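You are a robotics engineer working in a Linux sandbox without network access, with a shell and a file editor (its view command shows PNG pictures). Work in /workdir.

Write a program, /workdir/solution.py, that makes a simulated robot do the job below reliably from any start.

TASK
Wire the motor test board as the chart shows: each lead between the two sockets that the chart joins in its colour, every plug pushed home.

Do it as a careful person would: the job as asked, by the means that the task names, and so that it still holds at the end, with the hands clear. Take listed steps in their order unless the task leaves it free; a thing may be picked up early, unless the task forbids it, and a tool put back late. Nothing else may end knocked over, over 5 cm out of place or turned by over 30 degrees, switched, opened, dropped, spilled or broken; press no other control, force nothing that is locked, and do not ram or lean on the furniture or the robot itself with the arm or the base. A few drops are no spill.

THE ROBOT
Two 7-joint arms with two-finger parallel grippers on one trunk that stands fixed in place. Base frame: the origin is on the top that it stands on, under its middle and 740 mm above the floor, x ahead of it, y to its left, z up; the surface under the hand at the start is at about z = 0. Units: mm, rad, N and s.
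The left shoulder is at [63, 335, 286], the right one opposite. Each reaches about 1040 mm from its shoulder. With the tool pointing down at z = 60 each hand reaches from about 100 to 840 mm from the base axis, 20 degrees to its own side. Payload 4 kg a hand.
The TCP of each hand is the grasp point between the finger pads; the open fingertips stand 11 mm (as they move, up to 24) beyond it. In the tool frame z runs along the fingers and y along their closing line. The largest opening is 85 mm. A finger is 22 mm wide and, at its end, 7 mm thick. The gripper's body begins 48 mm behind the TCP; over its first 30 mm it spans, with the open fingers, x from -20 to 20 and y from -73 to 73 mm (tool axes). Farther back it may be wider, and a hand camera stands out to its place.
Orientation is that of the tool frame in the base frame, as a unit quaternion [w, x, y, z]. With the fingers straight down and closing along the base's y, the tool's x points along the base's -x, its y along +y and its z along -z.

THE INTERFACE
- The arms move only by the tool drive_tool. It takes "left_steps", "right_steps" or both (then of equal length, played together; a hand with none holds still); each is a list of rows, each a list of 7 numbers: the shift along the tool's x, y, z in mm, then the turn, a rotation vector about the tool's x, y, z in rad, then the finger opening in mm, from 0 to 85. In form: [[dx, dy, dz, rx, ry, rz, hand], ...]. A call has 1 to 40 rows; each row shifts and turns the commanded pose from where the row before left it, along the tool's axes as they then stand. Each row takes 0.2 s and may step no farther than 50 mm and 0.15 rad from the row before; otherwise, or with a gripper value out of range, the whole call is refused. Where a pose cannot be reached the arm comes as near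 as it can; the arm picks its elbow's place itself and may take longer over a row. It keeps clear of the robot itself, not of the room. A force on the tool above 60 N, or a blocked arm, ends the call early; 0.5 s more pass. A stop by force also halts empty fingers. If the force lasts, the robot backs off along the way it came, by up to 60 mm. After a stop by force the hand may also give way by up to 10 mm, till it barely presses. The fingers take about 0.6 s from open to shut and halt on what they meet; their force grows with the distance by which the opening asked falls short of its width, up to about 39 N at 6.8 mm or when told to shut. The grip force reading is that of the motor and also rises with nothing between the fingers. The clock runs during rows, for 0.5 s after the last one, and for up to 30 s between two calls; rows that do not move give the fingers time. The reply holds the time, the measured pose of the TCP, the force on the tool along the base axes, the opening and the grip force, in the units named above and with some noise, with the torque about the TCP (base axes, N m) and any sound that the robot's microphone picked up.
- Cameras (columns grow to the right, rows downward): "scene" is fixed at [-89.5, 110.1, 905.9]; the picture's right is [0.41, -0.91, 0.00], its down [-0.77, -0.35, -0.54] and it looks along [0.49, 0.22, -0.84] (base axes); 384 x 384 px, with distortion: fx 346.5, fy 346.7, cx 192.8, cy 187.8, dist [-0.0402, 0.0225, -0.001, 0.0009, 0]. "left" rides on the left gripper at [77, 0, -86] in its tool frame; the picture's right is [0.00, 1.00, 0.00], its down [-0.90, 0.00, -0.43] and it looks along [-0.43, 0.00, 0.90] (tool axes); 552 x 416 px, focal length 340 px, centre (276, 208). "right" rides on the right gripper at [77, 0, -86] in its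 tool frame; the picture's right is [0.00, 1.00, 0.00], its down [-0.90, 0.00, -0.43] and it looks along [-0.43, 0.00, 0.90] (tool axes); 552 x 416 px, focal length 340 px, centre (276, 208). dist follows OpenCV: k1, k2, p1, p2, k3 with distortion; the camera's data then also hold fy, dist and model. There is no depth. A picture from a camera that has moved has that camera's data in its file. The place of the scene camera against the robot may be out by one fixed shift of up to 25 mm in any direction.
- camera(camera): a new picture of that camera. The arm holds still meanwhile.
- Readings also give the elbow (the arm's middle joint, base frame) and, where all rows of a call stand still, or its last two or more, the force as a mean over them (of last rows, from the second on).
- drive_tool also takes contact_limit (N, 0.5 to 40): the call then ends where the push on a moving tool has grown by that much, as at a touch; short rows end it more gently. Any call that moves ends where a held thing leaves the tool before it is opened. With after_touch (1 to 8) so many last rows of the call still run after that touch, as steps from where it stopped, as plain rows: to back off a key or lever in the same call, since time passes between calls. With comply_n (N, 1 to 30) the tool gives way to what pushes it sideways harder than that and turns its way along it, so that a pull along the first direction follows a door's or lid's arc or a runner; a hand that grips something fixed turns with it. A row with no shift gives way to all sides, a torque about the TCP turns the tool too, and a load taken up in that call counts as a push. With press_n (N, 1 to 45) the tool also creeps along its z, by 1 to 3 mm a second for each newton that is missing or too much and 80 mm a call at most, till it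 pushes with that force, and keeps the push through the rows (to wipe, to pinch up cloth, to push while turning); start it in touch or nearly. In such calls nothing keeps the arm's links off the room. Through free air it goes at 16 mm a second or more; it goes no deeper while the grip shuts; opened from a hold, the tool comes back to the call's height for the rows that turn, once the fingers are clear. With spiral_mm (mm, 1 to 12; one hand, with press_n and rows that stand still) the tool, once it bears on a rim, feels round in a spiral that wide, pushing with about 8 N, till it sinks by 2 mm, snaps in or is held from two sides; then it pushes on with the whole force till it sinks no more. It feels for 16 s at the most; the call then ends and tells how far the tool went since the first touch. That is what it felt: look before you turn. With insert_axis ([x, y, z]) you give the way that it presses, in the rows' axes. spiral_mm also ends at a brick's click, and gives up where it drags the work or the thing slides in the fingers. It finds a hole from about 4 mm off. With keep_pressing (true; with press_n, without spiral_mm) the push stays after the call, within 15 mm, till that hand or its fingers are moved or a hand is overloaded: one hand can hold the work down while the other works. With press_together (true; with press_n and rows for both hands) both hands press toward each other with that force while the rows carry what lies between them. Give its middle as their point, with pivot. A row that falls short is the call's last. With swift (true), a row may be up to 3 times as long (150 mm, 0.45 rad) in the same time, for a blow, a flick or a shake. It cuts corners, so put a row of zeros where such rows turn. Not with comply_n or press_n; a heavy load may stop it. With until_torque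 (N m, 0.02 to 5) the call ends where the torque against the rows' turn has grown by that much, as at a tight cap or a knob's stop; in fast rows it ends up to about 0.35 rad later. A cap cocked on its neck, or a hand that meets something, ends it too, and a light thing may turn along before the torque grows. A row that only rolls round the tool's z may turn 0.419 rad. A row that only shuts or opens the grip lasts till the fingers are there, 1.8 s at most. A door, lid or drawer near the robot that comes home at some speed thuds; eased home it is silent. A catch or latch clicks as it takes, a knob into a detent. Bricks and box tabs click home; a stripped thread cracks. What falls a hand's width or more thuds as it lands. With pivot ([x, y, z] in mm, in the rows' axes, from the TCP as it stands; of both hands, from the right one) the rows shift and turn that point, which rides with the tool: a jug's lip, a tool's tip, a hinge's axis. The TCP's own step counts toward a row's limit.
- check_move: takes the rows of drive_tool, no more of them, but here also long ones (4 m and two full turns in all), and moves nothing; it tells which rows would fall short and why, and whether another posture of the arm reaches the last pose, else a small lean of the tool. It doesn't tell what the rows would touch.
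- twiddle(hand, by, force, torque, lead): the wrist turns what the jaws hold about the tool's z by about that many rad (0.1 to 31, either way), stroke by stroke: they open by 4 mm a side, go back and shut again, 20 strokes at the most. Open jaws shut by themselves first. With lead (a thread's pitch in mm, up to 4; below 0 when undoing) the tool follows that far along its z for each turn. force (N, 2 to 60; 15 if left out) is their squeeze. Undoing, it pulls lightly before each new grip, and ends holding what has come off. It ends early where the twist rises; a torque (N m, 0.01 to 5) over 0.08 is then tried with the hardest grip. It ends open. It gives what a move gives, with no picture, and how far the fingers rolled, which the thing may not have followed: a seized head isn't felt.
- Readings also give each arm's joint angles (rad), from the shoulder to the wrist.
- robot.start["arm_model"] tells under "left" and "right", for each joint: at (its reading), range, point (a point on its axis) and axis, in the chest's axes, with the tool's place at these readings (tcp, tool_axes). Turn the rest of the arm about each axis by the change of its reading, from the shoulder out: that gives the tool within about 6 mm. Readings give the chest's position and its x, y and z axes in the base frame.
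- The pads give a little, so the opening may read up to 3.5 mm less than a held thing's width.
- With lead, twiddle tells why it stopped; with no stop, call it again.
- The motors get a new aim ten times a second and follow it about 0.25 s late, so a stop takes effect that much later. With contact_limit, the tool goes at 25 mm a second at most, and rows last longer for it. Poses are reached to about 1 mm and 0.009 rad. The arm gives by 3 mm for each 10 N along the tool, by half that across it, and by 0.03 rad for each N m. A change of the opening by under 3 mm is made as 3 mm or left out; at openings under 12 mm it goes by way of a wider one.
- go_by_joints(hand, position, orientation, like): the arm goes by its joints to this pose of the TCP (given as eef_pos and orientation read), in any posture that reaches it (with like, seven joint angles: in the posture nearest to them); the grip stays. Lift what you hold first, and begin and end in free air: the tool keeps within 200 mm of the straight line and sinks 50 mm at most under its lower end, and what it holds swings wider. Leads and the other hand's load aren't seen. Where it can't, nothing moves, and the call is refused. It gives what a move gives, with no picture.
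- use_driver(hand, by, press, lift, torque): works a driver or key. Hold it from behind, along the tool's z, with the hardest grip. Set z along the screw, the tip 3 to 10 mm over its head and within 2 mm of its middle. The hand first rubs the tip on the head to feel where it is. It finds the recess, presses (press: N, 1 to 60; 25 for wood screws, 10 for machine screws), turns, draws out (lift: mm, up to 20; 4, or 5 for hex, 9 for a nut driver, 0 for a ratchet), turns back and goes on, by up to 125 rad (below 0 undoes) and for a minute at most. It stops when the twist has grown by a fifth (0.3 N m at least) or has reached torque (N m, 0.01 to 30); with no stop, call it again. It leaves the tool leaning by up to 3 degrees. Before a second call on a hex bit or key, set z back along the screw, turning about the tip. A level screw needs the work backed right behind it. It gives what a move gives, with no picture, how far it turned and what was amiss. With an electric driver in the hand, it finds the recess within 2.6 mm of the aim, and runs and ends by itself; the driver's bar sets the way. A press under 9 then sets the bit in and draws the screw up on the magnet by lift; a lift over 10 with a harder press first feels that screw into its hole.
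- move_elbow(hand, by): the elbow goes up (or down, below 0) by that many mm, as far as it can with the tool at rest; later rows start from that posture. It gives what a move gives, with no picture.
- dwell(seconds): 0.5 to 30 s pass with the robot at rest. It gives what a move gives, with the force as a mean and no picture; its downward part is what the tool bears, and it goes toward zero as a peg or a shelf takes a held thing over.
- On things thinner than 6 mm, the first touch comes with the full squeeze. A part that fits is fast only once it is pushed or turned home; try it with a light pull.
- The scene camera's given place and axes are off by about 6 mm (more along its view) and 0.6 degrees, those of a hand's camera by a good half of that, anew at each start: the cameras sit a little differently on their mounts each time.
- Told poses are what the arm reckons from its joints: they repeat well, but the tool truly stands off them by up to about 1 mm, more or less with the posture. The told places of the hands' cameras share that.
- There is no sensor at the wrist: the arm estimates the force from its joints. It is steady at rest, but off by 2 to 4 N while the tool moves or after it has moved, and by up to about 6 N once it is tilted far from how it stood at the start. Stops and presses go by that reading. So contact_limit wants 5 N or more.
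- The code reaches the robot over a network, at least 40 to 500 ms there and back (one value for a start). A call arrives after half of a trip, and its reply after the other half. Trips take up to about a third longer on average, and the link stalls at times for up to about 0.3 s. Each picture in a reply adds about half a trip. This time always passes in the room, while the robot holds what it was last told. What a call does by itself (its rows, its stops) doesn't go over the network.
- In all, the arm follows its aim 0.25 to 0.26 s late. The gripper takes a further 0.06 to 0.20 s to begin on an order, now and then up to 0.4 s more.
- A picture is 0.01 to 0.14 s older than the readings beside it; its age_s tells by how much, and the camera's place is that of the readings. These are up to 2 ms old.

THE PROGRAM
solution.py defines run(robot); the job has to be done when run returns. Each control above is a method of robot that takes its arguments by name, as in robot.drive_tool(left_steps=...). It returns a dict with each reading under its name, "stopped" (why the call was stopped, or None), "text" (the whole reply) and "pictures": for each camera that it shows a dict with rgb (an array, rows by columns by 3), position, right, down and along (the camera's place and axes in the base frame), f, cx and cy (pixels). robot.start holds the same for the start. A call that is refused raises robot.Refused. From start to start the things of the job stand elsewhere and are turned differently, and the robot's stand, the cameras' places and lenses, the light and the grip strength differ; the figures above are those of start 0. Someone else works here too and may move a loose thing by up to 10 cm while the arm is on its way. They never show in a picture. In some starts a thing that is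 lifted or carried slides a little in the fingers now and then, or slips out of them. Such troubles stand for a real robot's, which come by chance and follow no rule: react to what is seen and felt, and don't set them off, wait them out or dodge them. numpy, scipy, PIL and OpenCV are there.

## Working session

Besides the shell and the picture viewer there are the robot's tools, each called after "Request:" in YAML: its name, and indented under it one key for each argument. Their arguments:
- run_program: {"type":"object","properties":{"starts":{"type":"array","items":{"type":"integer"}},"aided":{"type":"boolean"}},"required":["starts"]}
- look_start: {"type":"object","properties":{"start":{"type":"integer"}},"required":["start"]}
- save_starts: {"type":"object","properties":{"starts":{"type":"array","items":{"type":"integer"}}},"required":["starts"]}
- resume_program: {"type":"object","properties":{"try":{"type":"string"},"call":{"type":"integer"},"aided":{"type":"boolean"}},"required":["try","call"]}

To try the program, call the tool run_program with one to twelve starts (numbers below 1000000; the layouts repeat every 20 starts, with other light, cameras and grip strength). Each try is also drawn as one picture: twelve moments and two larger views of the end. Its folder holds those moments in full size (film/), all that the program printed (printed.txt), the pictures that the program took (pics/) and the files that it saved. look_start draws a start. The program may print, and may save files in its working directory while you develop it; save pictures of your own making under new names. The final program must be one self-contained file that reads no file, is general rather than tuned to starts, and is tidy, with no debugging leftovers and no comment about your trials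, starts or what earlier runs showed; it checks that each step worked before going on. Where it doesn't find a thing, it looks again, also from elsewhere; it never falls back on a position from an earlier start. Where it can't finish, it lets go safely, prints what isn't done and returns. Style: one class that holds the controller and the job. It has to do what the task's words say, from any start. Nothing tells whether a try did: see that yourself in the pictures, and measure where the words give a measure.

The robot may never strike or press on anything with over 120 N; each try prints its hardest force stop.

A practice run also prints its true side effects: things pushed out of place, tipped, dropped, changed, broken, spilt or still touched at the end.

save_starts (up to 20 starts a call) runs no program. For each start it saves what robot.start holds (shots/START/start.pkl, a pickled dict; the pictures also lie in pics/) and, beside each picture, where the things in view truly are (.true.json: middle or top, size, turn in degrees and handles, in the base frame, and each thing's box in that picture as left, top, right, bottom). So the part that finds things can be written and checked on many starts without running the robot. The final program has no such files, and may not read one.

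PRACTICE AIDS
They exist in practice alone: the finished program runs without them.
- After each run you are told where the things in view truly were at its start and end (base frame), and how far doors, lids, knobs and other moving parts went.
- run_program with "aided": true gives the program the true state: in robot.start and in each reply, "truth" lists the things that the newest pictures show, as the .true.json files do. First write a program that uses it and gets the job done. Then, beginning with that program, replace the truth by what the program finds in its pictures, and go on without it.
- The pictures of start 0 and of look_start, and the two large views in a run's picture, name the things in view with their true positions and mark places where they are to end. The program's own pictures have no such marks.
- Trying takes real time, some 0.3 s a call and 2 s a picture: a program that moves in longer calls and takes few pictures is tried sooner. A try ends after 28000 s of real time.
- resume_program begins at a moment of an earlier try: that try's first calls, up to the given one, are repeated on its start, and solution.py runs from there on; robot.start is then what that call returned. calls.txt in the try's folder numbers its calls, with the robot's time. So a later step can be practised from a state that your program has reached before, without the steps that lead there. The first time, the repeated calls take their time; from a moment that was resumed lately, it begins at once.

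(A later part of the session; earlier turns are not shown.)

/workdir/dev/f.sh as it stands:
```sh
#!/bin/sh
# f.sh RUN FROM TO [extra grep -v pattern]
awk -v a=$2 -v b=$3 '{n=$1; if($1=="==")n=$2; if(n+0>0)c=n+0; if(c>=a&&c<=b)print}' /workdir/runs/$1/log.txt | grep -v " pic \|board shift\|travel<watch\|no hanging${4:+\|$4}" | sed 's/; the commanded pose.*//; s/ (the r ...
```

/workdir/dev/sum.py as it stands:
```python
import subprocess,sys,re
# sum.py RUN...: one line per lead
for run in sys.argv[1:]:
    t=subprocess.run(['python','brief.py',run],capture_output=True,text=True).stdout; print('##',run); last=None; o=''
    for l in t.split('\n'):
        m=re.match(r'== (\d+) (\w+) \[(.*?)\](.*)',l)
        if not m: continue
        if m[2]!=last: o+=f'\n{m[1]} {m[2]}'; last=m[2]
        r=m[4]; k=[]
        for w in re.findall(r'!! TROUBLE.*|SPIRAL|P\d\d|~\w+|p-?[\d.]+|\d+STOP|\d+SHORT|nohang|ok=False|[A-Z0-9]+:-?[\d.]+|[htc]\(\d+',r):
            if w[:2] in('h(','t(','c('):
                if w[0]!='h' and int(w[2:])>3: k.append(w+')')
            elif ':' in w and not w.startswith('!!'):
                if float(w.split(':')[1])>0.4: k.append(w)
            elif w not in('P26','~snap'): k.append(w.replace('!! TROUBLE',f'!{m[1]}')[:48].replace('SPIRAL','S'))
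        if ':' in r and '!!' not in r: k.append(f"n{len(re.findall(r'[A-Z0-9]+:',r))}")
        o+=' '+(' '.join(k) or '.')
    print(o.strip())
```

Request:
run_program:
  starts: [60,61,62,63,64,65,66,67,68,69,70,71]
  aided: true

```text
start 60: the program ran to its end; ended at 1148 s after 578 calls; force stops 0; side effects: none; picture: runs/028_start60/film.png
truly, at the start (base frame, mm): blue lead middle [548.0, 418.0, 3.0]; blue plug middle [474.0, 512.0, 6.0], turned 39.0 degrees; blue plug middle [624.0, 327.0, 6.0], turned 41.0 degrees; brown lead middle [714.0, 374.0, 3.0]; brown plug middle [610.0, 433.0, 6.0], turned 61.0 degrees; brown plug middle [818.0, 316.0, 6.0], turned 61.0 degrees; white lead middle [358.0, 128.0, 3.0]; white plug middle [268.0, 205.0, 6.0], turned 50.0 degrees; white plug middle [449.0, 51.0, 6.0], turned 50.0 degrees; yellow lead middle [618.0, 318.0, 3.0]; yellow plug middle [563.0, 423.0, 6.0], turned 29.0 degrees; yellow plug middle [677.0, 215.0, 6.0], turned 30.0 degrees; red lead middle [369.0, 11.0, 3.0]; red plug middle [301.0, 109.0, 6.0], turned 35.0 degrees; red plug middle [438.0, -86.0, 6.0], turned 35.0 degrees; green lead middle [641.0, 504.0, 3.0]
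truly, at the end (base frame, mm): blue lead middle [509.0, 311.0, 95.0]; blue plug middle [546.0, 303.0, 41.0], turned -31.0 degrees; blue plug middle [500.0, 356.0, 41.0], turned -19.0 degrees; brown lead middle [448.0, 379.0, 109.0]; brown plug middle [461.0, 395.0, 41.0], turned -49.0 degrees; brown plug middle [424.0, 357.0, 41.0], turned -60.0 degrees; white lead middle [465.0, 266.0, 104.0]; white plug middle [518.0, 274.0, 41.0], turned -61.0 degrees; white plug middle [413.0, 269.0, 41.0], turned 0.0 degrees; yellow lead middle [456.0, 250.0, 79.0]; yellow plug middle [438.0, 293.0, 41.0], turned -180.0 degrees; yellow plug middle [489.0, 246.0, 41.0], turned 160.0 degrees; red lead middle [464.0, 263.0, 103.0]; red plug middle [461.0, 218.0, 41.0], turned 100.0 degrees; red plug middle [462.0, 318.0, 41.0], turned 133.0 degrees; green lead middle [390.0, 202.0, 107.0]
end t 1147.5 wall 1591 calls 578 plugged 14

start 61: the program ran to its end; ended at 1178 s after 592 calls; force stops 0; side effects: none; picture: runs/028_start61/film.png
truly, at the start (base frame, mm): blue lead middle [515.0, 276.0, 3.0]; blue plug middle [437.0, 366.0, 6.0], turned 41.0 degrees; blue plug middle [594.0, 186.0, 6.0], turned 41.0 degrees; brown lead middle [512.0, 397.0, 5.0]; brown plug middle [412.0, 461.0, 6.0], turned 55.0 degrees; brown plug middle [611.0, 330.0, 6.0], turned 51.0 degrees; white lead middle [220.0, 85.0, 3.0]; white plug middle [143.0, 175.0, 6.0], turned 41.0 degrees; white plug middle [298.0, -5.0, 6.0], turned 41.0 degrees; yellow lead middle [494.0, 431.0, 3.0]; yellow plug middle [458.0, 545.0, 6.0], turned 23.0 degrees; yellow plug middle [526.0, 317.0, 6.0], turned 18.0 degrees; red lead middle [272.0, 0.0, 3.0]; red plug middle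 [180.0, 74.0, 6.0], turned 51.0 degrees; red plug middle [365.0, -75.0, 6.0], turned 51.0 degrees; green lead middle [655.0, 365.0, 3.0]
truly, at the end (base frame, mm): blue lead middle [446.0, 254.0, 108.0]; blue plug middle [475.0, 232.0, 41.0], turned -149.0 degrees; blue plug middle [429.0, 285.0, 41.0], turned -178.0 degrees; brown lead middle [378.0, 307.0, 109.0]; brown plug middle [353.0, 287.0, 41.0], turned 122.0 degrees; brown plug middle [390.0, 324.0, 41.0], turned 150.0 degrees; white lead middle [399.0, 190.0, 101.0]; white plug middle [342.0, 198.0, 41.0], turned -160.0 degrees; white plug middle [447.0, 204.0, 41.0], turned 140.0 degrees; yellow lead middle [379.0, 165.0, 67.0]; yellow plug middle [367.0, 222.0, 41.0], turned -170.0 degrees; yellow plug middle [419.0, 175.0, 41.0], turned 160.0 degrees; red lead middle [405.0, 195.0, 100.0]; red plug middle [390.0, 147.0, 41.0], turned 101.0 degrees; red plug middle [392.0, 248.0, 41.0], turned 161.0 degrees; green lead middle [324.0, 140.0, 102.0]
end t 1178.2 wall 1648 calls 592 plugged 14

start 62: the program ran to its end; ended at 281 s after 136 calls; force stops 0; side effects: none; picture: runs/028_start62/film.png
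truly, at the start (base frame, mm): blue lead middle [450.0, 289.0, 3.0]; blue plug middle [363.0, 371.0, 6.0], turned 47.0 degrees; blue plug middle [537.0, 209.0, 6.0], turned 47.0 degrees; brown lead middle [455.0, 382.0, 3.0]; brown plug middle [351.0, 440.0, 6.0], turned 61.0 degrees; brown plug middle [559.0, 325.0, 6.0], turned 61.0 degrees; white lead middle [175.0, 99.0, 3.0]; white plug middle [129.0, 208.0, 6.0], turned 18.0 degrees; white plug middle [235.0, -3.0, 6.0], turned 32.0 degrees; yellow lead middle [557.0, 240.0, 3.0]; yellow plug middle [464.0, 314.0, 6.0], turned 52.0 degrees; yellow plug middle [651.0, 168.0, 6.0], turned 52.0 degrees; red lead middle [159.0, 38.0, 3.0]; red plug middle [78.0, 125.0, 6.0], turned 41.0 degrees; red plug middle [244.0, -46.0, 6.0], turned 46.0 degrees; green lead middle [577.0, 352.0, 3.0]
truly, at the end (base frame, mm): blue lead middle [450.0, 289.0, 3.0]; blue plug middle [363.0, 371.0, 6.0], turned 47.0 degrees; blue plug middle [537.0, 209.0, 6.0], turned 47.0 degrees; brown lead middle [455.0, 382.0, 3.0]; brown plug middle [351.0, 440.0, 6.0], turned 61.0 degrees; brown plug middle [559.0, 325.0, 6.0], turned 61.0 degrees; white lead middle [175.0, 99.0, 3.0]; white plug middle [129.0, 208.0, 6.0], turned 18.0 degrees; white plug middle [235.0, -3.0, 6.0], turned 32.0 degrees; yellow lead middle [355.0, 142.0, 69.0]; yellow plug middle [384.0, 140.0, 41.0], turned -21.0 degrees; yellow plug middle [332.0, 187.0, 41.0], turned 71.0 degrees; red lead middle [164.0, 34.0, 3.0]; red plug middle [83.0, 121.0, 6.0], turned 43.0 degrees; red plug middle [247.0, -51.0, 6.0], turned 44.0 degrees; green lead middle [577.0, 352.0, 3.0]
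Trouble: a plug has slipped from the fingers
 & set(HUES), self.board)
                  ~~~~~~~~~~~~^^^^^^^^^^^^^^^^^^^^^^^^^^^^^^^^^^^^^^^^^^^
  File "solution.py", line 666, in cable_points
    own = own[sample(coloured(view, colour), project(view, own)) > 0.4]
              ~~~~~~^^^^^^^^^^^^^^^^^^^^^^^^^^^^^^^^^^^^^^^^^^^^
  File "solution.py", line 187, in sample
    values = cv2.remap(image, padded[..., 0], padded[..., 1], cv2.INTER_LINEAR,
                       borderValue=(outside,) * 4)
cv2.error: OpenCV(4.12.0) /io/opencv/modules/imgproc/src/imgwarp.cpp:1703: error: (-215:Assertion failed) !_map1.empty() in function 'remap'


end t 280.4 wall 352 calls 136 plugged 2

start 63: the program ran to its end; ended at 1435 s after 663 calls; force stops 0; side effects: none; picture: runs/028_start63/film.png
truly, at the start (base frame, mm): blue lead middle [364.0, 127.0, 3.0]; blue plug middle [245.0, 132.0, 6.0], turned 88.0 degrees; blue plug middle [483.0, 123.0, 6.0], turned 88.0 degrees; brown lead middle [328.0, 202.0, 3.0]; brown plug middle [209.0, 203.0, 6.0], turned 90.0 degrees; brown plug middle [447.0, 203.0, 6.0], turned 90.0 degrees; white lead middle [374.0, -197.0, 3.0]; white plug middle [265.0, -244.0, 6.0], turned 113.0 degrees; white plug middle [482.0, -148.0, 6.0], turned 117.0 degrees; yellow lead middle [400.0, 184.0, 3.0]; yellow plug middle [281.0, 173.0, 6.0], turned 96.0 degrees; yellow plug middle [518.0, 197.0, 6.0], turned 96.0 degrees; red lead middle [250.0, -228.0, 7.0]; red plug middle [133.0, -221.0, 6.0], turned 95.0 degrees; red plug middle [360.0, -270.0, 7.0], turned 59.0 degrees; green lead middle [406.0, 260.0, 3.0]
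truly, at the end (base frame, mm): blue lead middle [279.0, 38.0, 101.0]; blue plug middle [322.0, 50.0, 41.0], turned -60.0 degrees; blue plug middle [252.0, 55.0, 42.0], turned 139.0 degrees; brown lead middle [192.0, 16.0, 105.0]; brown plug middle [197.0, 55.0, 41.0], turned -9.0 degrees; brown plug middle [197.0, 2.0, 42.0], turned 140.0 degrees; white lead middle [280.0, -32.0, 103.0]; white plug middle [252.0, -68.0, 41.0], turned -131.0 degrees; white plug middle [322.0, 10.0, 41.0], turned 161.0 degrees; yellow lead middle [276.0, -46.0, 84.0]; yellow plug middle [322.0, -30.0, 41.0], turned 18.0 degrees; yellow plug middle [252.0, -33.0, 41.0], turned 140.0 degrees; red lead middle [273.0, -42.0, 96.0]; red plug middle [322.0, -70.0, 41.0], turned 71.0 degrees; red plug middle [252.0, 2.0, 41.0], turned 141.0 degrees; green lead middle [284.0, -159.0, 82.0]
end t 1434.7 wall 1912 calls 663 plugged 14

start 64: the program ran to its end; ended at 1232 s after 624 calls; force stops 0; side effects: none; picture: runs/028_start64/film.png
truly, at the start (base frame, mm): blue lead middle [333.0, 61.0, 3.0]; blue plug middle [215.0, 75.0, 6.0], turned 88.0 degrees; blue plug middle [451.0, 47.0, 6.0], turned 86.0 degrees; brown lead middle [422.0, 59.0, 5.0]; brown plug middle [305.0, 39.0, 6.0], turned 102.0 degrees; brown plug middle [541.0, 66.0, 6.0], turned 89.0 degrees; white lead middle [271.0, -318.0, 3.0]; white plug middle [154.0, -337.0, 6.0], turned 99.0 degrees; white plug middle [389.0, -299.0, 6.0], turned 99.0 degrees; yellow lead middle [267.0, 96.0, 3.0]; yellow plug middle [148.0, 98.0, 6.0], turned 89.0 degrees; yellow plug middle [386.0, 95.0, 6.0], turned 89.0 degrees; red lead middle [416.0, -350.0, 4.0]; red plug middle [307.0, -397.0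, 8.0], turned 114.0 degrees; red plug middle [525.0, -304.0, 6.0], turned 113.0 degrees; green lead middle [248.0, 147.0, 3.0]
truly, at the end (base frame, mm): blue lead middle [322.0, -18.0, 84.0]; blue plug middle [372.0, 0.0, 41.0], turned -59.0 degrees; blue plug middle [302.0, 5.0, 41.0], turned 141.0 degrees; brown lead middle [246.0, -36.0, 105.0]; brown plug middle [247.0, -48.0, 41.0], turned -19.0 degrees; brown plug middle [247.0, 5.0, 41.0], turned 171.0 degrees; white lead middle [342.0, -86.0, 103.0]; white plug middle [372.0, -40.0, 41.0], turned -14.0 degrees; white plug middle [302.0, -118.0, 41.0], turned 24.0 degrees; yellow lead middle [322.0, -116.0, 71.0]; yellow plug middle [302.0, -83.0, 41.0], turned -30.0 degrees; yellow plug middle [372.0, -80.0, 41.0], turned -163.0 degrees; red lead middle [338.0, -85.0, 104.0]; red plug middle [372.0, -120.0, 41.0], turned 104.0 degrees; red plug middle [302.0, -48.0, 41.0], turned 177.0 degrees; green lead middle [329.0, -185.0, 106.0]
end t 1231.9 wall 1720 calls 624 plugged 14

start 65: the program ran to its end; ended at 267 s after 125 calls; force stops 0; side effects: none; picture: runs/028_start65/film.png
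truly, at the start (base frame, mm): blue lead middle [261.0, 157.0, 3.0]; blue plug middle [146.0, 129.0, 6.0], turned 109.0 degrees; blue plug middle [379.0, 174.0, 6.0], turned 97.0 degrees; brown lead middle [344.0, 264.0, 3.0]; brown plug middle [225.0, 260.0, 6.0], turned 92.0 degrees; brown plug middle [463.0, 269.0, 6.0], turned 92.0 degrees; white lead middle [298.0, -181.0, 3.0]; white plug middle [180.0, -170.0, 6.0], turned 84.0 degrees; white plug middle [417.0, -182.0, 6.0], turned 92.0 degrees; yellow lead middle [304.0, 209.0, 3.0]; yellow plug middle [185.0, 202.0, 6.0], turned 94.0 degrees; yellow plug middle [423.0, 218.0, 6.0], turned 94.0 degrees; red lead middle [421.0, -197.0, 3.0]; red plug middle [302.0, -194.0, 6.0], turned 89.0 degrees; red plug middle [540.0, -200.0, 6.0], turned 89.0 degrees; green lead middle [434.0, 292.0, 3.0]
truly, at the end (base frame, mm): blue lead middle [261.0, 157.0, 3.0]; blue plug middle [146.0, 129.0, 6.0], turned 109.0 degrees; blue plug middle [379.0, 174.0, 6.0], turned 97.0 degrees; brown lead middle [344.0, 264.0, 3.0]; brown plug middle [225.0, 260.0, 6.0], turned 92.0 degrees; white lead middle [298.0, -181.0, 3.0]; white plug middle [180.0, -170.0, 6.0], turned 84.0 degrees; white plug middle [417.0, -182.0, 6.0], turned 92.0 degrees; yellow lead middle [339.0, 1.0, 100.0]; yellow plug middle [372.0, 20.0, 41.0], turned 29.0 degrees; yellow plug middle [302.0, 17.0, 41.0], turned 150.0 degrees; red lead middle [430.0, -198.0, 3.0]; red plug middle [311.0, -195.0, 6.0], turned 89.0 degrees; red plug middle [549.0, -200.0, 6.0], turned 88.0 degrees; green plug middle [318.0, 318.0, 6.0], turned 78.0 degrees; green plug middle [550.0, 267.0, 6.0], turned 78.0 degrees
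Trouble: a plug has slipped from the fingers
 & set(HUES), self.board)
                  ~~~~~~~~~~~~^^^^^^^^^^^^^^^^^^^^^^^^^^^^^^^^^^^^^^^^^^^
  File "solution.py", line 666, in cable_points
    own = own[sample(coloured(view, colour), project(view, own)) > 0.4]
              ~~~~~~^^^^^^^^^^^^^^^^^^^^^^^^^^^^^^^^^^^^^^^^^^^^
  File "solution.py", line 187, in sample
    values = cv2.remap(image, padded[..., 0], padded[..., 1], cv2.INTER_LINEAR,
                       borderValue=(outside,) * 4)
cv2.error: OpenCV(4.12.0) /io/opencv/modules/imgproc/src/imgwarp.cpp:1703: error: (-215:Assertion failed) !_map1.empty() in function 'remap'


end t 266.7 wall 338 calls 125 plugged 2

start 66: the program ran to its end; ended at 1225 s after 625 calls; force stops 0; side effects: none; picture: runs/028_start66/film.png
truly, at the start (base frame, mm): blue lead middle [293.0, 125.0, 3.0]; blue plug middle [174.0, 136.0, 6.0], turned 85.0 degrees; blue plug middle [411.0, 114.0, 6.0], turned 85.0 degrees; brown lead middle [398.0, 228.0, 3.0]; brown plug middle [287.0, 273.0, 6.0], turned 68.0 degrees; brown plug middle [508.0, 184.0, 6.0], turned 68.0 degrees; white lead middle [271.0, -229.0, 3.0]; white plug middle [152.0, -222.0, 6.0], turned 87.0 degrees; white plug middle [390.0, -234.0, 6.0], turned 87.0 degrees; yellow lead middle [236.0, 186.0, 3.0]; yellow plug middle [120.0, 210.0, 6.0], turned 79.0 degrees; yellow plug middle [353.0, 165.0, 6.0], turned 79.0 degrees; red lead middle [373.0, -276.0, 3.0]; red plug middle [254.0, -274.0, 6.0], turned 89.0 degrees; red plug middle [492.0, -277.0, 6.0], turned 89.0 degrees; green lead middle [271.0, 287.0, 3.0]
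truly, at the end (base frame, mm): blue lead middle [278.0, 41.0, 101.0]; blue plug middle [322.0, 50.0, 41.0], turned -58.0 degrees; blue plug middle [252.0, 55.0, 43.0], turned 140.0 degrees; brown lead middle [184.0, 20.0, 104.0]; brown plug middle [197.0, 2.0, 41.0], turned -40.0 degrees; brown plug middle [197.0, 55.0, 41.0], turned 171.0 degrees; white lead middle [280.0, -27.0, 104.0]; white plug middle [252.0, -68.0, 41.0], turned -132.0 degrees; white plug middle [322.0, 10.0, 41.0], turned 158.0 degrees; yellow lead middle [268.0, -46.0, 81.0]; yellow plug middle [252.0, -33.0, 41.0], turned -41.0 degrees; yellow plug middle [322.0, -30.0, 41.0], turned -153.0 degrees; red lead middle [269.0, -46.0, 85.0]; red plug middle [252.0, 2.0, 41.0], turned -40.0 degrees; red plug middle [322.0, -70.0, 41.0], turned -113.0 degrees; green lead middle [298.0, -116.0, 96.0]
Trouble: a plug has slipped from the fingers
end t 1224.7 wall 1716 calls 625 plugged 14

start 67: the program ran to its end; ended at 1336 s after 668 calls; force stops 0; side effects: none; picture: runs/028_start67/film.png
truly, at the start (base frame, mm): blue lead middle [241.0, 151.0, 3.0]; blue plug middle [126.0, 122.0, 6.0], turned 106.0 degrees; blue plug middle [358.0, 174.0, 6.0], turned 100.0 degrees; brown lead middle [451.0, 239.0, 3.0]; brown plug middle [333.0, 254.0, 6.0], turned 83.0 degrees; brown plug middle [569.0, 224.0, 6.0], turned 83.0 degrees; white lead middle [458.0, -171.0, 3.0]; white plug middle [344.0, -138.0, 6.0], turned 82.0 degrees; white plug middle [569.0, -212.0, 6.0], turned 73.0 degrees; yellow lead middle [300.0, 243.0, 3.0]; yellow plug middle [182.0, 263.0, 6.0], turned 81.0 degrees; yellow plug middle [418.0, 226.0, 6.0], turned 81.0 degrees; red lead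 middle [427.0, -163.0, 5.0]; red plug middle [321.0, -216.0, 6.0], turned 116.0 degrees; red plug middle [533.0, -109.0, 6.0], turned 116.0 degrees; green lead middle [439.0, 321.0, 3.0]
truly, at the end (base frame, mm): blue lead middle [337.0, 74.0, 86.0]; blue plug middle [302.0, 105.0, 41.0], turned -40.0 degrees; blue plug middle [372.0, 100.0, 41.0], turned -131.0 degrees; brown lead middle [232.0, 84.0, 105.0]; brown plug middle [247.0, 105.0, 41.0], turned -51.0 degrees; brown plug middle [247.0, 52.0, 41.0], turned 9.0 degrees; white lead middle [347.0, 14.0, 103.0]; white plug middle [302.0, -18.0, 41.0], turned -160.0 degrees; white plug middle [372.0, 60.0, 41.0], turned 168.0 degrees; yellow lead middle [333.0, -19.0, 78.0]; yellow plug middle [372.0, 20.0, 41.0], turned 22.0 degrees; yellow plug middle [302.0, 17.0, 41.0], turned 150.0 degrees; red lead middle [345.0, 24.0, 103.0]; red plug middle [372.0, -20.0, 41.0], turned 122.0 degrees; red plug middle [302.0, 52.0, 41.0], turned -171.0 degrees; green lead middle [350.0, -65.0, 91.0]
end t 1336.3 wall 1843 calls 668 plugged 14

start 68: the program ran to its end; ended at 1142 s after 611 calls; force stops 0; side effects: none; picture: runs/028_start68/film.png
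truly, at the start (base frame, mm): blue lead middle [538.0, 415.0, 3.0]; blue plug middle [470.0, 513.0, 6.0], turned 35.0 degrees; blue plug middle [607.0, 318.0, 6.0], turned 35.0 degrees; brown lead middle [690.0, 397.0, 3.0]; brown plug middle [604.0, 479.0, 6.0], turned 47.0 degrees; brown plug middle [777.0, 316.0, 6.0], turned 47.0 degrees; white lead middle [261.0, 185.0, 3.0]; white plug middle [167.0, 259.0, 6.0], turned 52.0 degrees; white plug middle [354.0, 112.0, 6.0], turned 52.0 degrees; yellow lead middle [670.0, 329.0, 3.0]; yellow plug middle [582.0, 408.0, 6.0], turned 48.0 degrees; yellow plug middle [760.0, 250.0, 6.0], turned 48.0 degrees; red lead middle [225.0, 131.0, 3.0]; red plug middle [134.0, 208.0, 6.0], turned 50.0 degrees; red plug middle [317.0, 55.0, 6.0], turned 50.0 degrees; green lead middle [707.0, 453.0, 3.0]
truly, at the end (base frame, mm): blue lead middle [509.0, 310.0, 94.0]; blue plug middle [546.0, 303.0, 41.0], turned -29.0 degrees; blue plug middle [500.0, 355.0, 41.0], turned -18.0 degrees; brown lead middle [450.0, 379.0, 108.0]; brown plug middle [461.0, 395.0, 41.0], turned -29.0 degrees; brown plug middle [424.0, 357.0, 41.0], turned -59.0 degrees; white lead middle [466.0, 262.0, 103.0]; white plug middle [518.0, 274.0, 41.0], turned -52.0 degrees; white plug middle [413.0, 269.0, 41.0], turned 6.0 degrees; yellow lead middle [451.0, 249.0, 81.0]; yellow plug middle [490.0, 246.0, 41.0], turned -19.0 degrees; yellow plug middle [438.0, 293.0, 41.0], turned 0.0 degrees; red lead middle [471.0, 261.0, 101.0]; red plug middle [462.0, 318.0, 41.0], turned -17.0 degrees; red plug middle [461.0, 217.0, 41.0], turned -77.0 degrees; green lead middle [389.0, 202.0, 107.0]
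end t 1141.7 wall 1609 calls 611 plugged 14

start 69: the program ran to its end; ended at 1205 s after 578 calls; force stops 0; side effects: none; picture: runs/028_start69/film.png
truly, at the start (base frame, mm): blue lead middle [568.0, 360.0, 3.0]; blue plug middle [494.0, 453.0, 6.0], turned 39.0 degrees; blue plug middle [643.0, 267.0, 6.0], turned 39.0 degrees; brown lead middle [615.0, 441.0, 3.0]; brown plug middle [532.0, 526.0, 6.0], turned 44.0 degrees; brown plug middle [698.0, 356.0, 6.0], turned 44.0 degrees; white lead middle [254.0, 188.0, 3.0]; white plug middle [359.0, 131.0, 6.0], turned 61.0 degrees; yellow lead middle [590.0, 394.0, 3.0]; yellow plug middle [510.0, 482.0, 6.0], turned 43.0 degrees; yellow plug middle [672.0, 308.0, 6.0], turned 43.0 degrees; red lead middle [356.0, 64.0, 3.0]; red plug middle [275.0, 151.0, 6.0], turned 43.0 degrees; red plug middle [438.0, -22.0, 6.0], turned 43.0 degrees; green lead middle [763.0, 378.0, 3.0]; green plug middle [698.0, 478.0, 6.0], turned 33.0 degrees
truly, at the end (base frame, mm): blue lead middle [509.0, 310.0, 94.0]; blue plug middle [546.0, 303.0, 41.0], turned -28.0 degrees; blue plug middle [500.0, 356.0, 41.0], turned -20.0 degrees; brown lead middle [448.0, 379.0, 109.0]; brown plug middle [461.0, 395.0, 41.0], turned -29.0 degrees; brown plug middle [424.0, 357.0, 41.0], turned -59.0 degrees; white lead middle [466.0, 266.0, 104.0]; white plug middle [413.0, 269.0, 41.0], turned -180.0 degrees; white plug middle [518.0, 274.0, 41.0], turned 140.0 degrees; yellow lead middle [458.0, 251.0, 80.0]; yellow plug middle [438.0, 293.0, 41.0], turned 179.0 degrees; yellow plug middle [489.0, 246.0, 41.0], turned 160.0 degrees; red lead middle [468.0, 262.0, 103.0]; red plug middle [462.0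, 318.0, 41.0], turned -30.0 degrees; red plug middle [461.0, 217.0, 41.0], turned -89.0 degrees; green lead middle [390.0, 202.0, 107.0]
end t 1205.0 wall 1639 calls 578 plugged 14

start 70: the program ran to its end; ended at 1581 s after 719 calls; force stops 0; side effects: none; picture: runs/028_start70/film.png
truly, at the start (base frame, mm): blue lead middle [393.0, 142.0, 3.0]; blue plug middle [283.0, 98.0, 6.0], turned 112.0 degrees; blue plug middle [503.0, 188.0, 6.0], turned 112.0 degrees; brown lead middle [208.0, 189.0, 3.0]; brown plug middle [89.0, 194.0, 6.0], turned 88.0 degrees; brown plug middle [327.0, 184.0, 6.0], turned 88.0 degrees; white lead middle [367.0, -226.0, 3.0]; white plug middle [249.0, -213.0, 6.0], turned 88.0 degrees; white plug middle [485.0, -238.0, 6.0], turned 90.0 degrees; yellow lead middle [289.0, 147.0, 3.0]; yellow plug middle [172.0, 125.0, 6.0], turned 101.0 degrees; yellow plug middle [406.0, 171.0, 6.0], turned 101.0 degrees; red lead middle [344.0, -231.0, 5.0]; red plug middle [232.0, -269.0, 6.0], turned 107.0 degrees; red plug middle [455.0, -187.0, 6.0], turned 112.0 degrees; green lead middle [328.0, 259.0, 3.0]
truly, at the end (base frame, mm): blue lead middle [278.0, 47.0, 106.0]; blue plug middle [322.0, 50.0, 41.0], turned -69.0 degrees; blue plug middle [252.0, 55.0, 41.0], turned 140.0 degrees; brown lead middle [188.0, 19.0, 105.0]; brown plug middle [197.0, 2.0, 41.0], turned -45.0 degrees; brown plug middle [197.0, 55.0, 41.0], turned -179.0 degrees; white lead middle [275.0, -24.0, 102.0]; white plug middle [252.0, -68.0, 41.0], turned -131.0 degrees; white plug middle [322.0, 10.0, 41.0], turned 148.0 degrees; yellow lead middle [284.0, -46.0, 62.0]; yellow plug middle [322.0, -30.0, 41.0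], turned 30.0 degrees; yellow plug middle [252.0, -33.0, 41.0], turned 139.0 degrees; red lead middle [267.0, -45.0, 78.0]; red plug middle [252.0, 2.0, 41.0], turned -39.0 degrees; red plug middle [322.0, -70.0, 41.0], turned -124.0 degrees; green lead middle [299.0, -115.0, 93.0]
Trouble: no room for the right hand
end t 1580.6 wall 2022 calls 719 plugged 14

start 71: the program ran to its end; ended at 1208 s after 592 calls; force stops 0; side effects: none; picture: runs/028_start71/film.png
truly, at the start (base frame, mm): blue lead middle [309.0, 69.0, 3.0]; blue plug middle [190.0, 65.0, 6.0], turned 92.0 degrees; blue plug middle [428.0, 74.0, 6.0], turned 92.0 degrees; brown lead middle [289.0, 196.0, 3.0]; brown plug middle [176.0, 159.0, 6.0], turned 108.0 degrees; brown plug middle [402.0, 234.0, 6.0], turned 108.0 degrees; white lead middle [422.0, -261.0, 3.0]; white plug middle [303.0, -251.0, 6.0], turned 86.0 degrees; white plug middle [540.0, -270.0, 6.0], turned 86.0 degrees; yellow lead middle [390.0, 136.0, 3.0]; yellow plug middle [271.0, 135.0, 6.0], turned 91.0 degrees; yellow plug middle [509.0, 139.0, 6.0], turned 91.0 degrees; red lead middle [290.0, -326.0, 3.0]; red plug middle [172.0, -338.0, 6.0], turned 96.0 degrees; red plug middle [408.0, -313.0, 6.0], turned 96.0 degrees; green lead middle [383.0, 217.0, 3.0]
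truly, at the end (base frame, mm): blue lead middle [332.0, -25.0, 82.0]; blue plug middle [302.0, 5.0, 41.0], turned -40.0 degrees; blue plug middle [372.0, 0.0, 41.0], turned -168.0 degrees; brown lead middle [244.0, -34.0, 106.0]; brown plug middle [247.0, 5.0, 41.0], turned -7.0 degrees; brown plug middle [247.0, -48.0, 41.0], turned 160.0 degrees; white lead middle [331.0, -77.0, 104.0]; white plug middle [302.0, -118.0, 41.0], turned -161.0 degrees; white plug middle [372.0, -40.0, 41.0], turned 168.0 degrees; yellow lead middle [340.0, -96.0, 83.0]; yellow plug middle [372.0, -80.0, 41.0], turned 29.0 degrees; yellow plug middle [302.0, -83.0, 41.0], turned 149.0 degrees; red lead middle [331.0, -89.0, 103.0]; red plug middle [372.0, -120.0, 41.0], turned 90.0 degrees; red plug middle [302.0, -48.0, 41.0], turned 172.0 degrees; green lead middle [348.0, -168.0, 98.0]
end t 1208.4 wall 1640 calls 592 plugged 14
```

```bash
cd /workdir/dev && python sum.py 028_start62 028_start65 028_start63 028_start66 028_start67 028_start70 | cut -c1-220; python t_hook.py 028 | cut -c1-200
```

```text
## 028_start62
25 yellow . . . . S p-0.2 S p0.2 n2
115 red 124STOP !115 a plug has slipped from the fingers .
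## 028_start65
24 yellow . . . . p0.0 p0.0 n2
109 red 117STOP !109 a plug has slipped from the fingers .
## 028_start63
24 yellow . . . . p3.8 P35 p-0.2 p-0.2 n2
114 red . . . . . . p0.0 ~pop p0.0 ~closerHIGHhome n3 ~pop . p0.5 p-0.2 HIGH:0.5 n4
271 white . . . . p0.2 p0.2 HIGH:0.5 n6
345 purple . . . . p0.0 S p-1.0 HIGH:0.5 n8
421 green . . . . S p0.0 S p-0.2 HIGH:0.5 n10
500 blue . . . . p0.8 S p3.8 p-0.5 HIGH:0.5 N:0.8 n12
581 brown . . . . p0.2 p0.0 HIGH:0.5 N:0.8 n14
## 028_start66
24 yellow . . . . p0.2 p-0.2 n2
112 red . . . . 156STOP !155 a plug has slipped from the fingers . . . S p0.0 p0.0 n4
226 white . . . nohang p3.2 P35 p0.2 p0.5 LOW:0.5 n6
315 purple . . . . p1.0 p0.0 LOW:0.5 B:1.0 n8
393 green . . . . p-0.8 S p0.0 LOW:0.5 B:1.0 n10
468 blue . . . c(4) p1.5 p-0.5 LOW:0.5 B:1.0 N:1.5 n12
544 brown . . . . p4.2 P35 p-0.8 p-0.8 LOW:0.5 B:1.0 N:1.5 n14
## 028_start67
24 yellow . . . . c(4) S p0.0 S p0.0 n2
116 red . . . . . . p0.2 p0.0 n4
213 white . . . nohang p0.0 p0.0 n6
293 purple . . . . p0.0 p1.2 P35 p0.0 P44 p0.2 p0.5 ~closerRUNproud RUN:1.2 n8 p-0.2 P35 p-0.2 P44 p0.2 p0.2 n8
423 green . . . . c(132) p0.2 S p0.2 n10
500 blue . . . . p-0.2 p0.0 n12
583 brown . . . . p2.2 P35 p-0.8 p0.5 IN:0.5 n14
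## 028_start70
28 yellow . . . . S p0.0 p0.0 n2
119 red . . . . . . S p3.2 P35 p-0.5 p-0.2 n4
218 white . . . c(7) c(9) c(10) c(8) p0.8 c(7) c(7) p12.8 P35 p11.8 P44 p15.5 p15.5 ~closerLOWproud 1:0.8 n5 !318 no room for the right hand ~pop . p0.5 p0.2 1:0.5 n6
376 purple . . . . p-0.5 S p0.0 1:0.5 n8
465 green . . . . p-1.0 p-0.2 1:0.5 n10
549 blue . . . . p0.0 S p-0.5 1:0.5 n12
633 brown . . . . p2.2 p3.2 P35 p-1.0 ~closerINhome 1:0.5 n14
2 -45f/0.0 -44f/0.0 -44f/0.0 -34f/0.0 26f/0.0 48f/0.0 49f/0.0 50f/0.0 59f/0.0 59f/0.0 59f/0.0 60f/0.0
MED 106/0.0 108/0.0 109/0.0 115/0.0 115/0.0 115/0.0 116/0.0 116/0.0 118/0.0 119/0.0 119/0.0 119/0.0
HIGH -180f/1.9 -168f/1.8 -149f/2.1 -135f/1.5 -125f/1.2 -124f/1.0*** -122f/2.9 146f/3.0 156f/3.0 161f/1.0 176f/2.0
3 50/0.0 50/0.3 51/0.0 61/0.0 82/0.0 87/0.0 88/0.0 99/0.0 105/0.0 116/0.0 117/0.0
1 -71f/0.0 -69f/1.6** -66f/1.2* -44f/1.4 -44f/0.8 -41f/1.7 -41f/1.7 -41f/3.0 -40f/2.9 -39f/2.2 -24f/1.2
LOW 58/0.0 65/0.0* 68/0.0 71/0.0 74/0.0 76/0.0 78/0.0 79/0.0 83/0.0 95/0.0 96/0.0
B -59f/0.0 -30f/0.0 -29f/0.0 -29f/0.0 -25f/0.0 -24f/0.0 -24f/0.0 -23f/0.0 19f/0.0 20f/0.0
RUN -121/0.0 -121/0.0 -109/0.0** -108/0.0 -108/0.8** -93/0.0 -84/0.0 -83/0.0 -81/0.0 -81/0.0 -78/0.0
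A -15f/0.3 -14f/0.7 -14f/0.8 -14f/0.1 -6f/3.6 -5f/1.7 0f/1.4 150f/0.3 152f/0.3 153f/0.3
START -60/0.0 -59/0.0 -58/0.0 -58/0.0 -58/0.0 -43/0.0 -36/0.0 -36/0.0 -34/0.0 20/0.0
N -65f/3.6 -64f/3.6 -62f/3.4 48f/0.0 49f/0.0 50f/0.0 50f/0.0 50f/0.0 50f/0.0 138/0.0
COM -14f/0.0 21/0.0 29/0.3 30/0.0 31/0.0 33/0.0 102/0.0 105/0.0 106/0.0 107/0.0 140/0.0
L 39f/0.5 81/0.0 81/0.0 82/0.0 84/0.0 86f/0.0 91/0.0 106f/0.0 106f/0.0 107f/0.0
IN -105/0.2 -104/1.7 -103/0.3 -102/0.3 -80/0.6 44f/1.4 50f/1.1 50f/1.6 70f/1.4 70f/2.1
028_start61 183 HIGH -124 3 [33.  8. -0. -0. -0. -0. -0. -0.]
028_start64 253 1 -66 1 [36. -0. 11. -0. -0. -0. -0. -0.]
028_start67 268 1 -69 2 [41. -0. 21. -0. -0. -0. -0. -0.]
028_start67 378 RUN -109 2 [ 0. -0. -0. -0. -0. -0. -0. -0.]
028_start67 414 RUN -108 2 [16. -0. -0. 17. -0. -0. -0. -0.]
028_start70 297 LOW 65 1 [-0. -0. -0. -0. -0. -0. -0. -0.]
```

```bash
cd /workdir/dev && F='s/stopped in row/row/; s/the force on the tool changed by as much as was asked/limit/; s/; the commanded.*//'; W=220 ./f.sh 028_start62 115 136 | sed "$F"; echo; W=220 ./f.sh 028_start63 178 200 | sed "$F"
```

```text
   inspect 2:-0.2 MED:0.2 170
== 115 advance red held=[] plugged=['2', 'MED']
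116 t=231  travel<rest l=16 | [166.3 720.7 355.7] F[ 0.3  1.2 -0.3] w85.3
117 t=234  travel<pinch r=12 | [241.8 -44.3 178.4] F[ 0.6 -1.1 -0.9] w85.3
119 t=236  travel<pinch r=3 | [241.  -44.2  72.7] F[ 0.5 -0.4 -0.1] w29.6
121 t=238  pinch<pick r=4 | [241.8 -43.1  49. ] F[ 0.2 -0.5 -0.4] w21.6
122 t=240  pinch<pick r=6 contact_limit=9 | [241.6 -44.2  28.6] F[ 0.6 -1.4 -0.7] w21.6
123 t=241  grip<pinch r=1 | [241.7 -44.3  29.6] F[ 0.4 -0.5 -0.8] w12.0
124 t=242  lift<pick r=4 | [241.6 -44.   90.1] F[ 0.  -1.2 -3.7] w0.0 STOP row 4 (right hand): the held thing left the tool
!! TROUBLE a plug has slipped from the fingers
125 t=243  grip<regroup r=1 | [241.6 -43.9  90. ] F[ 0.1 -1.2 -3.7] w22.1
126 t=248  withdraw<regroup r=12 contact_limit=15 | [218.7 -21.2 189.9] F[ 1.2 -0.6 -2.3] w22.1
== 126 advance red held=[] plugged=['2', 'MED']
127 t=252  travel<rest r=11 | [ 358.7 -163.   445.2] F[ 1.4 -0.3 -0.9] w22.1
128 t=259  travel<look l=28 | [253.9 118.3 223.5] F[ 0.3  1.4 -0.2] w85.3
130 t=266  travel<rest l=30 | [ 61.5 734.6 355. ] F[0.6 0.9 0.1] w85.3
131 t=270  travel<look r=12 | [308.1 172.6 232.7] F[ 0.8 -1.4 -0.6] w85.3
132 t=271 move_elbow raise_elbows<travel hand=right by=23.296050453821294 | [308.  172.6 232.7] F[ 0.4 -0.6 -1.2] w85.3
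134 t=275  travel<rest r=10 | [304.3 -92.  355.7] F[ 0.3 -0.9 -1.2] w85.3
135 t=280  travel<look l=19 | [353.3 272.5 210.9] F[ 0.1  0.9 -0.4] w85.3

   check_hold sup0.64 at [367.5   7.7 260.6] pin [  8.2  14.8 -54.7] ERR [-1.1 -0.5 -0.3] tilt 17/16
   hold left [-3.2 -0.6 21.3] slant 32.1 ok=True
   check_hold sup0.56 at [323.8 -71.1 169.2] pin [ -5.9  -0.1 -57. ] ERR [ 0.5 -0.1 -0.7] tilt 6/6
   hold right [-2.7  0.2 21.2] slant 37.7 ok=True
180 t=360  plug_first<attempt r=9 l=9 | [375.    6.7 165.8] F[0.  0.1 0.7] w12.0 | [315.8 -86.3  81.8] F[ 0.7 -0.4 -0.2] w12.0
181 t=362  hover<set_in r=4 | [306.9 -69.5  77.9] F[-0.1 -1.4  0.2] w12.0
   check_hold sup0.39 at [322.2 -71.2  62.8] pin [ -0.4   0.2 -57.3] ERR [ 1.2 -0.2 -0.2] tilt 0/0
   hold right [-3.  -0.5 21.3] slant 38.0 ok=True
183 t=363  hover<set_in r=1 | [308.2 -68.6  78.2] F[-1.2 -1.8 -0.9] w12.0
184 t=365  set_in<insert r=6 contact_limit=6 | [307.7 -68.7  69. ] F[ 0.4 -1.4  4.2] w12.0
185 t=366  press<push_home r=6 press_n=26 | [307.7 -68.8  58.5] F[-3.3 -2.1 26.9] w12.0 TXT heard: snap
186 t=368  grip<leave r=1 | [307.7 -68.9  58.5] F[ 0.4 -0.8 -0.3] w18.9
   proud 0.0 sup0.00 at [322.4 -70.5  44. ] pin [ -0.   -0.  -57.3] ERR [ 0.4 -0.5  0. ] tilt 0/1
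188 t=371  withdraw<leave r=8 contact_limit=15 | [270.6 -65.6  96.2] F[ 0.7 -0.2 -1.7] w18.9
== 188 advance red held=['left'] plugged=['2', 'HIGH', 'MED']
   check_hold sup0.56 at [369.9  -0.4 146. ] pin [  8.4  14.6 -54.8] ERR [-0.6 -0.7 -0.9] tilt 17/16
   hold left [-3.  -0.9 21.7] slant 32.1 ok=True
190 t=382  travel<rest r=40 | [ 213.5 -638.3  354.4] F[ 1.   0.  -0.5] w18.9 TXT heard: pop
191 t=383  travel<rest r=3 | [ 146.5 -663.8  354.3] F[ 1.   1.8 -1.7] w18.9
192 t=388  plug_second<attempt l=19 | [260.   13.7  82.6] F[0.5 0.7 1. ] w12.0
193 t=388  hover<set_in l=1 | [260.6  13.4  80.2] F[-0.4  0.8  0. ] w12.0
   check_hold sup0.60 at [253.    1.2  62.8] pin [  0.2   0.1 -57.3] ERR [-2.  -0.8 -1.2] tilt 0/1
   hold left [-2.7 -0.8 22.4] slant 32.5 ok=True
195 t=389  hover<set_in l=1 | [258.8  14.1  80.2] F[0.1 1.  1.2] w12.0
196 t=391  set_in<insert l=6 contact_limit=6 | [258.3  14.1  70.6] F[ 0.1 -2.3  4.5] w12.0
197 t=393  press<push_home l=6 press_n=26 | [258.4  14.1  60.2] F[-0.2  0.6 24.5] w12.0 TXT heard: snap
198 t=395  grip<leave l=1 | [258.3  14.1  60.1] F[ 0.   0.3 -0.2] w19.2
   proud 0.0 sup0.00 at [252.5   1.7  44. ] pin [ -0.   -0.  -57.3] ERR [ 0.5 -1.3  0. ] tilt 0/2
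200 t=402  withdraw<leave l=17 contact_limit=15 | [297.2  85.5 178.5] F[-0.8  0.4 -0.2] w18.9
```

```bash
cd /workdir/dev && F='s/stopped in row/row/; s/the force on the tool changed by as much as was asked/limit/; s/; the commanded.*//'; W=200 ./f.sh 028_start70 262 345 | sed "$F" | grep -v "travel<look"
```

```text
262 t=577  grip<take l=1 | [403.6  19.6 209.1] F[-2.8 -0.7 -1.5] w12.0
   check_hold sup0.06 at [402.5  -0.9 200.2] pin [  7.6 -32.1 -46.9] ERR [ 0.9 -5.5 -8.2] tilt 35/22
   hold left [-0.8 -0.1 22.3] slant 31.7 ok=True
264 t=580  take<attempt l=6 r=6 | [402.4  60.7 320.8] F[-1.5 -1.2 -1.8] w12.0 | [400.6 -79.2 320.5] F[ 0.9 -0.3 -1. ] w12.0
== 264 advance white held=['right', 'left'] plugged=['2', '3', 'HIGH', 'MED']
   column [ 11.5 -27.7   0. ]
265 t=583  carry<plug_first l=7 r=7 | [267.5  29.  280.5] F[ 0.8 -1.5 -1. ] w12.0 | [261.6 -76.7 186.6] F[-0.6 -1.7  0. ] w12.0
   check_hold sup0.15 at [265.5  22.3 260.2] pin [  2.8  16.8 -54.7] ERR [-0.3  2.2 -7.6] tilt 17/33
   hold left [-1.5 -0.7 21.4] slant 32.1 ok=True
   check_hold sup0.47 at [250.9 -69.1 169.2] pin [ -0.   -0.1 -57.3] ERR [-0.1 -2.1  0.2] tilt 0/2
   hold right [-1.9  1.  21.7] slant 32.1 ok=True
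268 t=586  plug_first<attempt r=9 l=9 | [275.1  14.8 166. ] F[-1.7 -1.3  0. ] w12.0 | [ 273.2 -104.5   82.6] F[ 0.3 -0.3 -1.5] w12.0
269 t=588  hover<set_in r=6 | [261.9 -76.1  80.4] F[ 0.1  0.4 -1.2] w12.0
   check_hold sup0.42 at [250.8 -68.2  63.2] pin [  0.1  -0.2 -57.3] ERR [-0.2 -1.2  0.2] tilt 0/2
   hold right [-2.4  1.2 21.8] slant 32.3 ok=True
271 t=589  hover<set_in r=1 | [263.3 -77.9  80.2] F[ 0.1  0.7 -0.7] w12.0
272 t=591  set_in<insert r=6 contact_limit=6 | [262.4 -77.1  70.5] F[-0.7  1.1  4. ] w12.0
273 t=593  press<push_home r=6 press_n=26 | [262.9 -77.8  61.1] F[-2.2  0.3 23.4] w12.0 TXT heard: snap
274 t=595  grip<leave r=1 | [262.9 -78.   61.2] F[-0.4  0.8 -0.8] w18.9
   proud 0.8 sup0.00 at [251.9 -68.7  44.8] pin [ -0.   -0.  -57.3] ERR [-0.1 -0.7  0.8] tilt 0/1
276 t=603  withdraw<leave r=16 contact_limit=15 | [ 323.  -131.1  178.6] F[-0.2 -0.3 -0.9] w18.9
== 276 advance white held=['left'] plugged=['1', '2', '3', 'HIGH', 'MED']
   check_hold sup0.16 at [273.4   7.3 146.7] pin [  2.2  17.  -54.7] ERR [-0.4  1.2 -7.2] tilt 17/33
   hold left [-2.3 -0.6 21.1] slant 32.2 ok=True
278 t=609  travel<rest r=19 | [ 263.7 -672.6  357.1] F[-0.9 -0.7 -0.2] w18.9
279 t=612  plug_second<attempt l=14 | [326.1  20.7  82.6] F[-0.3 -1.7  1. ] w12.0
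280 t=614 move_elbow raise_elbows<insert hand=left by=24.255923722936586 | [325.9  20.8  82.7] F[-0.4 -0.3 -0.3] w12.0
281 t=615  hover<set_in l=1 | [327.  22.  79.] F[-0.5 -1.  -0.1] w12.0
   check_hold sup0.21 at [322.2   9.8  62.8] pin [ -1.3   0.3 -57.3] ERR [ 0.2 -0.2 -7.2] tilt 1/15
   hold left [-2.4 -0.3 20.7] slant 32.4 ok=True
283 t=616  hover<set_in l=1 | [326.6  23.   80.4] F[-0.2 -1.7 -0.4] w12.0
284 t=618  set_in<insert l=6 contact_limit=6 | [326.3  23.   68. ] F[-0.1 -1.  -1.4] w12.0
285 t=620  press<push_home l=6 press_n=26 | [326.1  22.6  65.5] F[-1.4  1.8 26. ] w12.0
   proud 12.8 sup0.00 at [321.6   9.6  56.8] pin [ -0.   -0.  -57.3] ERR [ 0.6 -1.4 -0.2] tilt 0/18
287 t=622  press<push_home l=6 press_n=35 | [324.6  18.   60.4] F[-3.7 -6.4 28. ] w12.0
   proud 11.8 sup0.00 at [321.6   9.6  55.8] pin [ -0.   -0.  -57.3] ERR [2.6 4.6 1.8] tilt 0/33
289 t=624  push_home<insert l=1 | [324.3  17.3  59.2] F[-4.  -6.4 25.1] w12.0
290 t=625  push_home<insert l=1 | [323.9  16.3  58.1] F[-2.1 -6.6 22.9] w12.0
291 t=626  push_home<insert l=1 | [323.9  16.   57.6] F[-3.  -4.8 21.3] w12.0
292 t=628  press<push_home l=6 press_n=44 | [323.7  15.8  56.5] F[-4.  -4.2 43.9] w12.0
   proud 15.5 sup0.00 at [321.6   9.6  59.5] pin [ -0.   -0.  -57.3] ERR [3.6 8.6 8.5] tilt 0/45
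294 t=629  push_home<insert l=1 | [323.7  15.8  56.5] F[-3.2 -3.  44.4] w12.0
295 t=630  push_home<insert l=1 | [323.7  15.7  56.5] F[-2.6 -1.7 44.9] w12.0
296 t=632  grip<leave l=1 | [323.5  15.9  56.7] F[-1.7 -0.2  0.5] w18.9
   proud 15.5 sup0.00 at [321.6   9.6  59.5] pin [ -0.   -0.  -57.3] ERR [3.6 2.6 3.5] tilt 0/26
298 t=634  withdraw<leave l=17 contact_limit=15 | [323.9  16.3  56.7] F[-0.4 -1.   1.9] w18.9 STOP row 2 (left hand): limit
299 t=638  withdraw<leave l=13 contact_limit=15 | [289.4  54.2  88.9] F[-1.7 -1.1 -2. ] w18.9
300 t=643  withdraw<leave l=14 contact_limit=15 | [311.3 116.1 189.2] F[-1.7 -3.  -1. ] w18.9
301 t=647  travel<rest l=15 | [406.3 535.1 356.3] F[ 0.5 -2.2  0. ] w18.9
== 301 advance white held=[] plugged=['1', '2', '3', 'HIGH', 'LOW', 'MED']
302 t=649  travel<rest r=3 | [ 167.2 -713.4  355.8] F[ 0.7 -3.  -1. ] w18.9
304 t=657 go_by_joints settle<travel hand=left | [ 253.4 -139.4  223.9] F[-1.5 -0.9 -0.5] w84.9
308 t=668  travel<rest l=32 | [ 61.5 734.7 358.1] F[ 0.  -2.7  0.2] w84.9
309 t=670 move_elbow raise_elbows<travel hand=left by=25.0673078878292 | [ 62.1 734.4 357.8] F[-0.3 -3.4  0. ] w84.9
   closer LOW proud (np.float64(1.670148228040667), np.float64(15.5))
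313 t=682 move_elbow raise_elbows<travel hand=right by=29.31563223263811 | [289.8  73.2 191.7] F[ 1.1 -0.3  0.3] w85.2
315 t=690  travel<rest r=32 | [  61.8 -725.1  355.8] F[ 1.2  0.2 -0.3] w85.2
316 t=692 move_elbow raise_elbows<travel hand=right by=23.354995088368696 | [  62.3 -725.6  355.9] F[ 0.5 -0.3 -1.1] w85.2
   inspect 2:0.0 MED:0.0 HIGH:-0.5 3:-0.2 1:0.8 327
== 318 advance white held=[] plugged=['1', '2', '3', 'HIGH', 'MED']
!! TROUBLE no room for the right hand
== 318 advance white held=[] plugged=['1', '2', '3', 'HIGH', 'MED']
319 t=712  travel<rest l=19 | [405.8 535.4 355.7] F[ 1.  -2.2 -0.2] w84.9
320 t=717  travel<regrip r=23 | [ 313.9 -135.3  189.4] F[ 0.8 -1.8  0.3] w24.0
321 t=725  regrip<unplug r=32 contact_limit=12 | [261.2 -78.8  63. ] F[ 1.  -0.3 -0.1] w24.0
322 t=726  grip<regrip r=1 | [261.5 -78.   62. ] F[ 0.2  1.3 -0.2] w12.0
323 t=731  unplug<attempt r=18 | [261.3 -78.4  96.1] F[ 0.7 -1.  -1.4] w12.0 TXT heard: pop
   check_hold sup0.42 at [252.2 -70.   78.2] pin [ -0.    0.3 -57.3] ERR [ 0.2 -2.   0.2] tilt 0/1
   hold right [-1.1  1.  21.8] slant 31.5 ok=True
325 t=736  rise<attempt r=22 | [260.9 -78.1 316.6] F[ 0.9 -0.8 -2.7] w12.0
== 325 advance white held=['right'] plugged=['2', '3', 'HIGH', 'MED']
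326 t=740  travel<take r=14 | [401.6 -47.9 376.2] F[-1.1 -1.6 -1.9] w12.0
   hang [ 7.6  0.6 -7.4] sup0.00 at [409.2  -9.5 202.6] pin [ -3.2 -12.4 -55.9] ERR [-0.9 -2.2 -2.3] tilt 13/13
   hang [ 8.2  2.6 -5.7] sup0.00 at [409.8  -7.5 204.3] pin [ -3.1 -12.8 -55.8] ERR [-0.3 -0.2 -0.6] tilt 13/13
   hang [ 8.1  2.8 -5.5] sup0.00 at [409.8  -7.3 204.5] pin [ -3.2 -12.7 -55.8] ERR [-0.4  0.  -0.5] tilt 13/13
335 t=756  close_in<take l=3 | [411.5  29.6 239.4] F[-1.7 -0.4 -1.6] w84.9
   close_in sup0.55 at [409.7  -7.2 204.6] pin [ -3.2 -12.9 -55.7] ERR [-0.5  0.2 -0.3] tilt 13/13
337 t=758  close_in<take l=3 | [409.7   8.6 217.8] F[-2.  -0.6 -0.6] w84.9
   close_in sup0.64 at [409.9  -6.2 204.8] pin [ -3.2 -13.2 -55.7] ERR [-0.3  1.1 -0.1] tilt 14/13
339 t=761  grip<take l=1 | [409.9   8.7 218.1] F[-2.  -0.7 -0.6] w12.0
   check_hold sup0.41 at [408.8  -7.  204.5] pin [ -2.7 -12.9 -55.8] ERR [-0.3  0.3 -0.4] tilt 13/13
   hold left [-1.5 -0.3 20.8] slant 32.1 ok=True
341 t=763  take<attempt l=5 r=5 | [402.1  59.9 319.6] F[-1.  -2.2 -0.2] w12.0 | [401.9 -80.  319.8] F[ 0.2 -2.3 -1.1] w12.0
== 341 advance white held=['right', 'left'] plugged=['2', '3', 'HIGH', 'MED']
   column [ 11.5 -27.7   0. ]
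342 t=765  carry<plug_first l=7 r=7 | [268.7  28.9 280.7] F[ 0.4 -0.3 -0.2] w12.0 | [260.5 -76.2 185.7] F[-0.2 -0.8 -0.2] w12.0
   check_hold sup0.33 at [267.4  21.9 260. ] pin [  3.4  16.4 -54.8] ERR [-0.4 -0.2 -0.8] tilt 17/18
   hold left [-1.5 -0.1 21.8] slant 32.1 ok=True
   check_hold sup0.39 at [249.5 -68.4 168.1] pin [ -0.4   0.1 -57.3] ERR [-0.5 -1.4  0.1] tilt 0/1
   hold right [-2.1  1.  22. ] slant 31.4 ok=True
345 t=769  plug_first<attempt r=10 l=10 | [273.9  14.9 165.9] F[ 0.1 -2.1  0.6] w12.0 | [ 274.  -104.1   84.3] F[-0.8 -0.3 -0.9] w12.0
```

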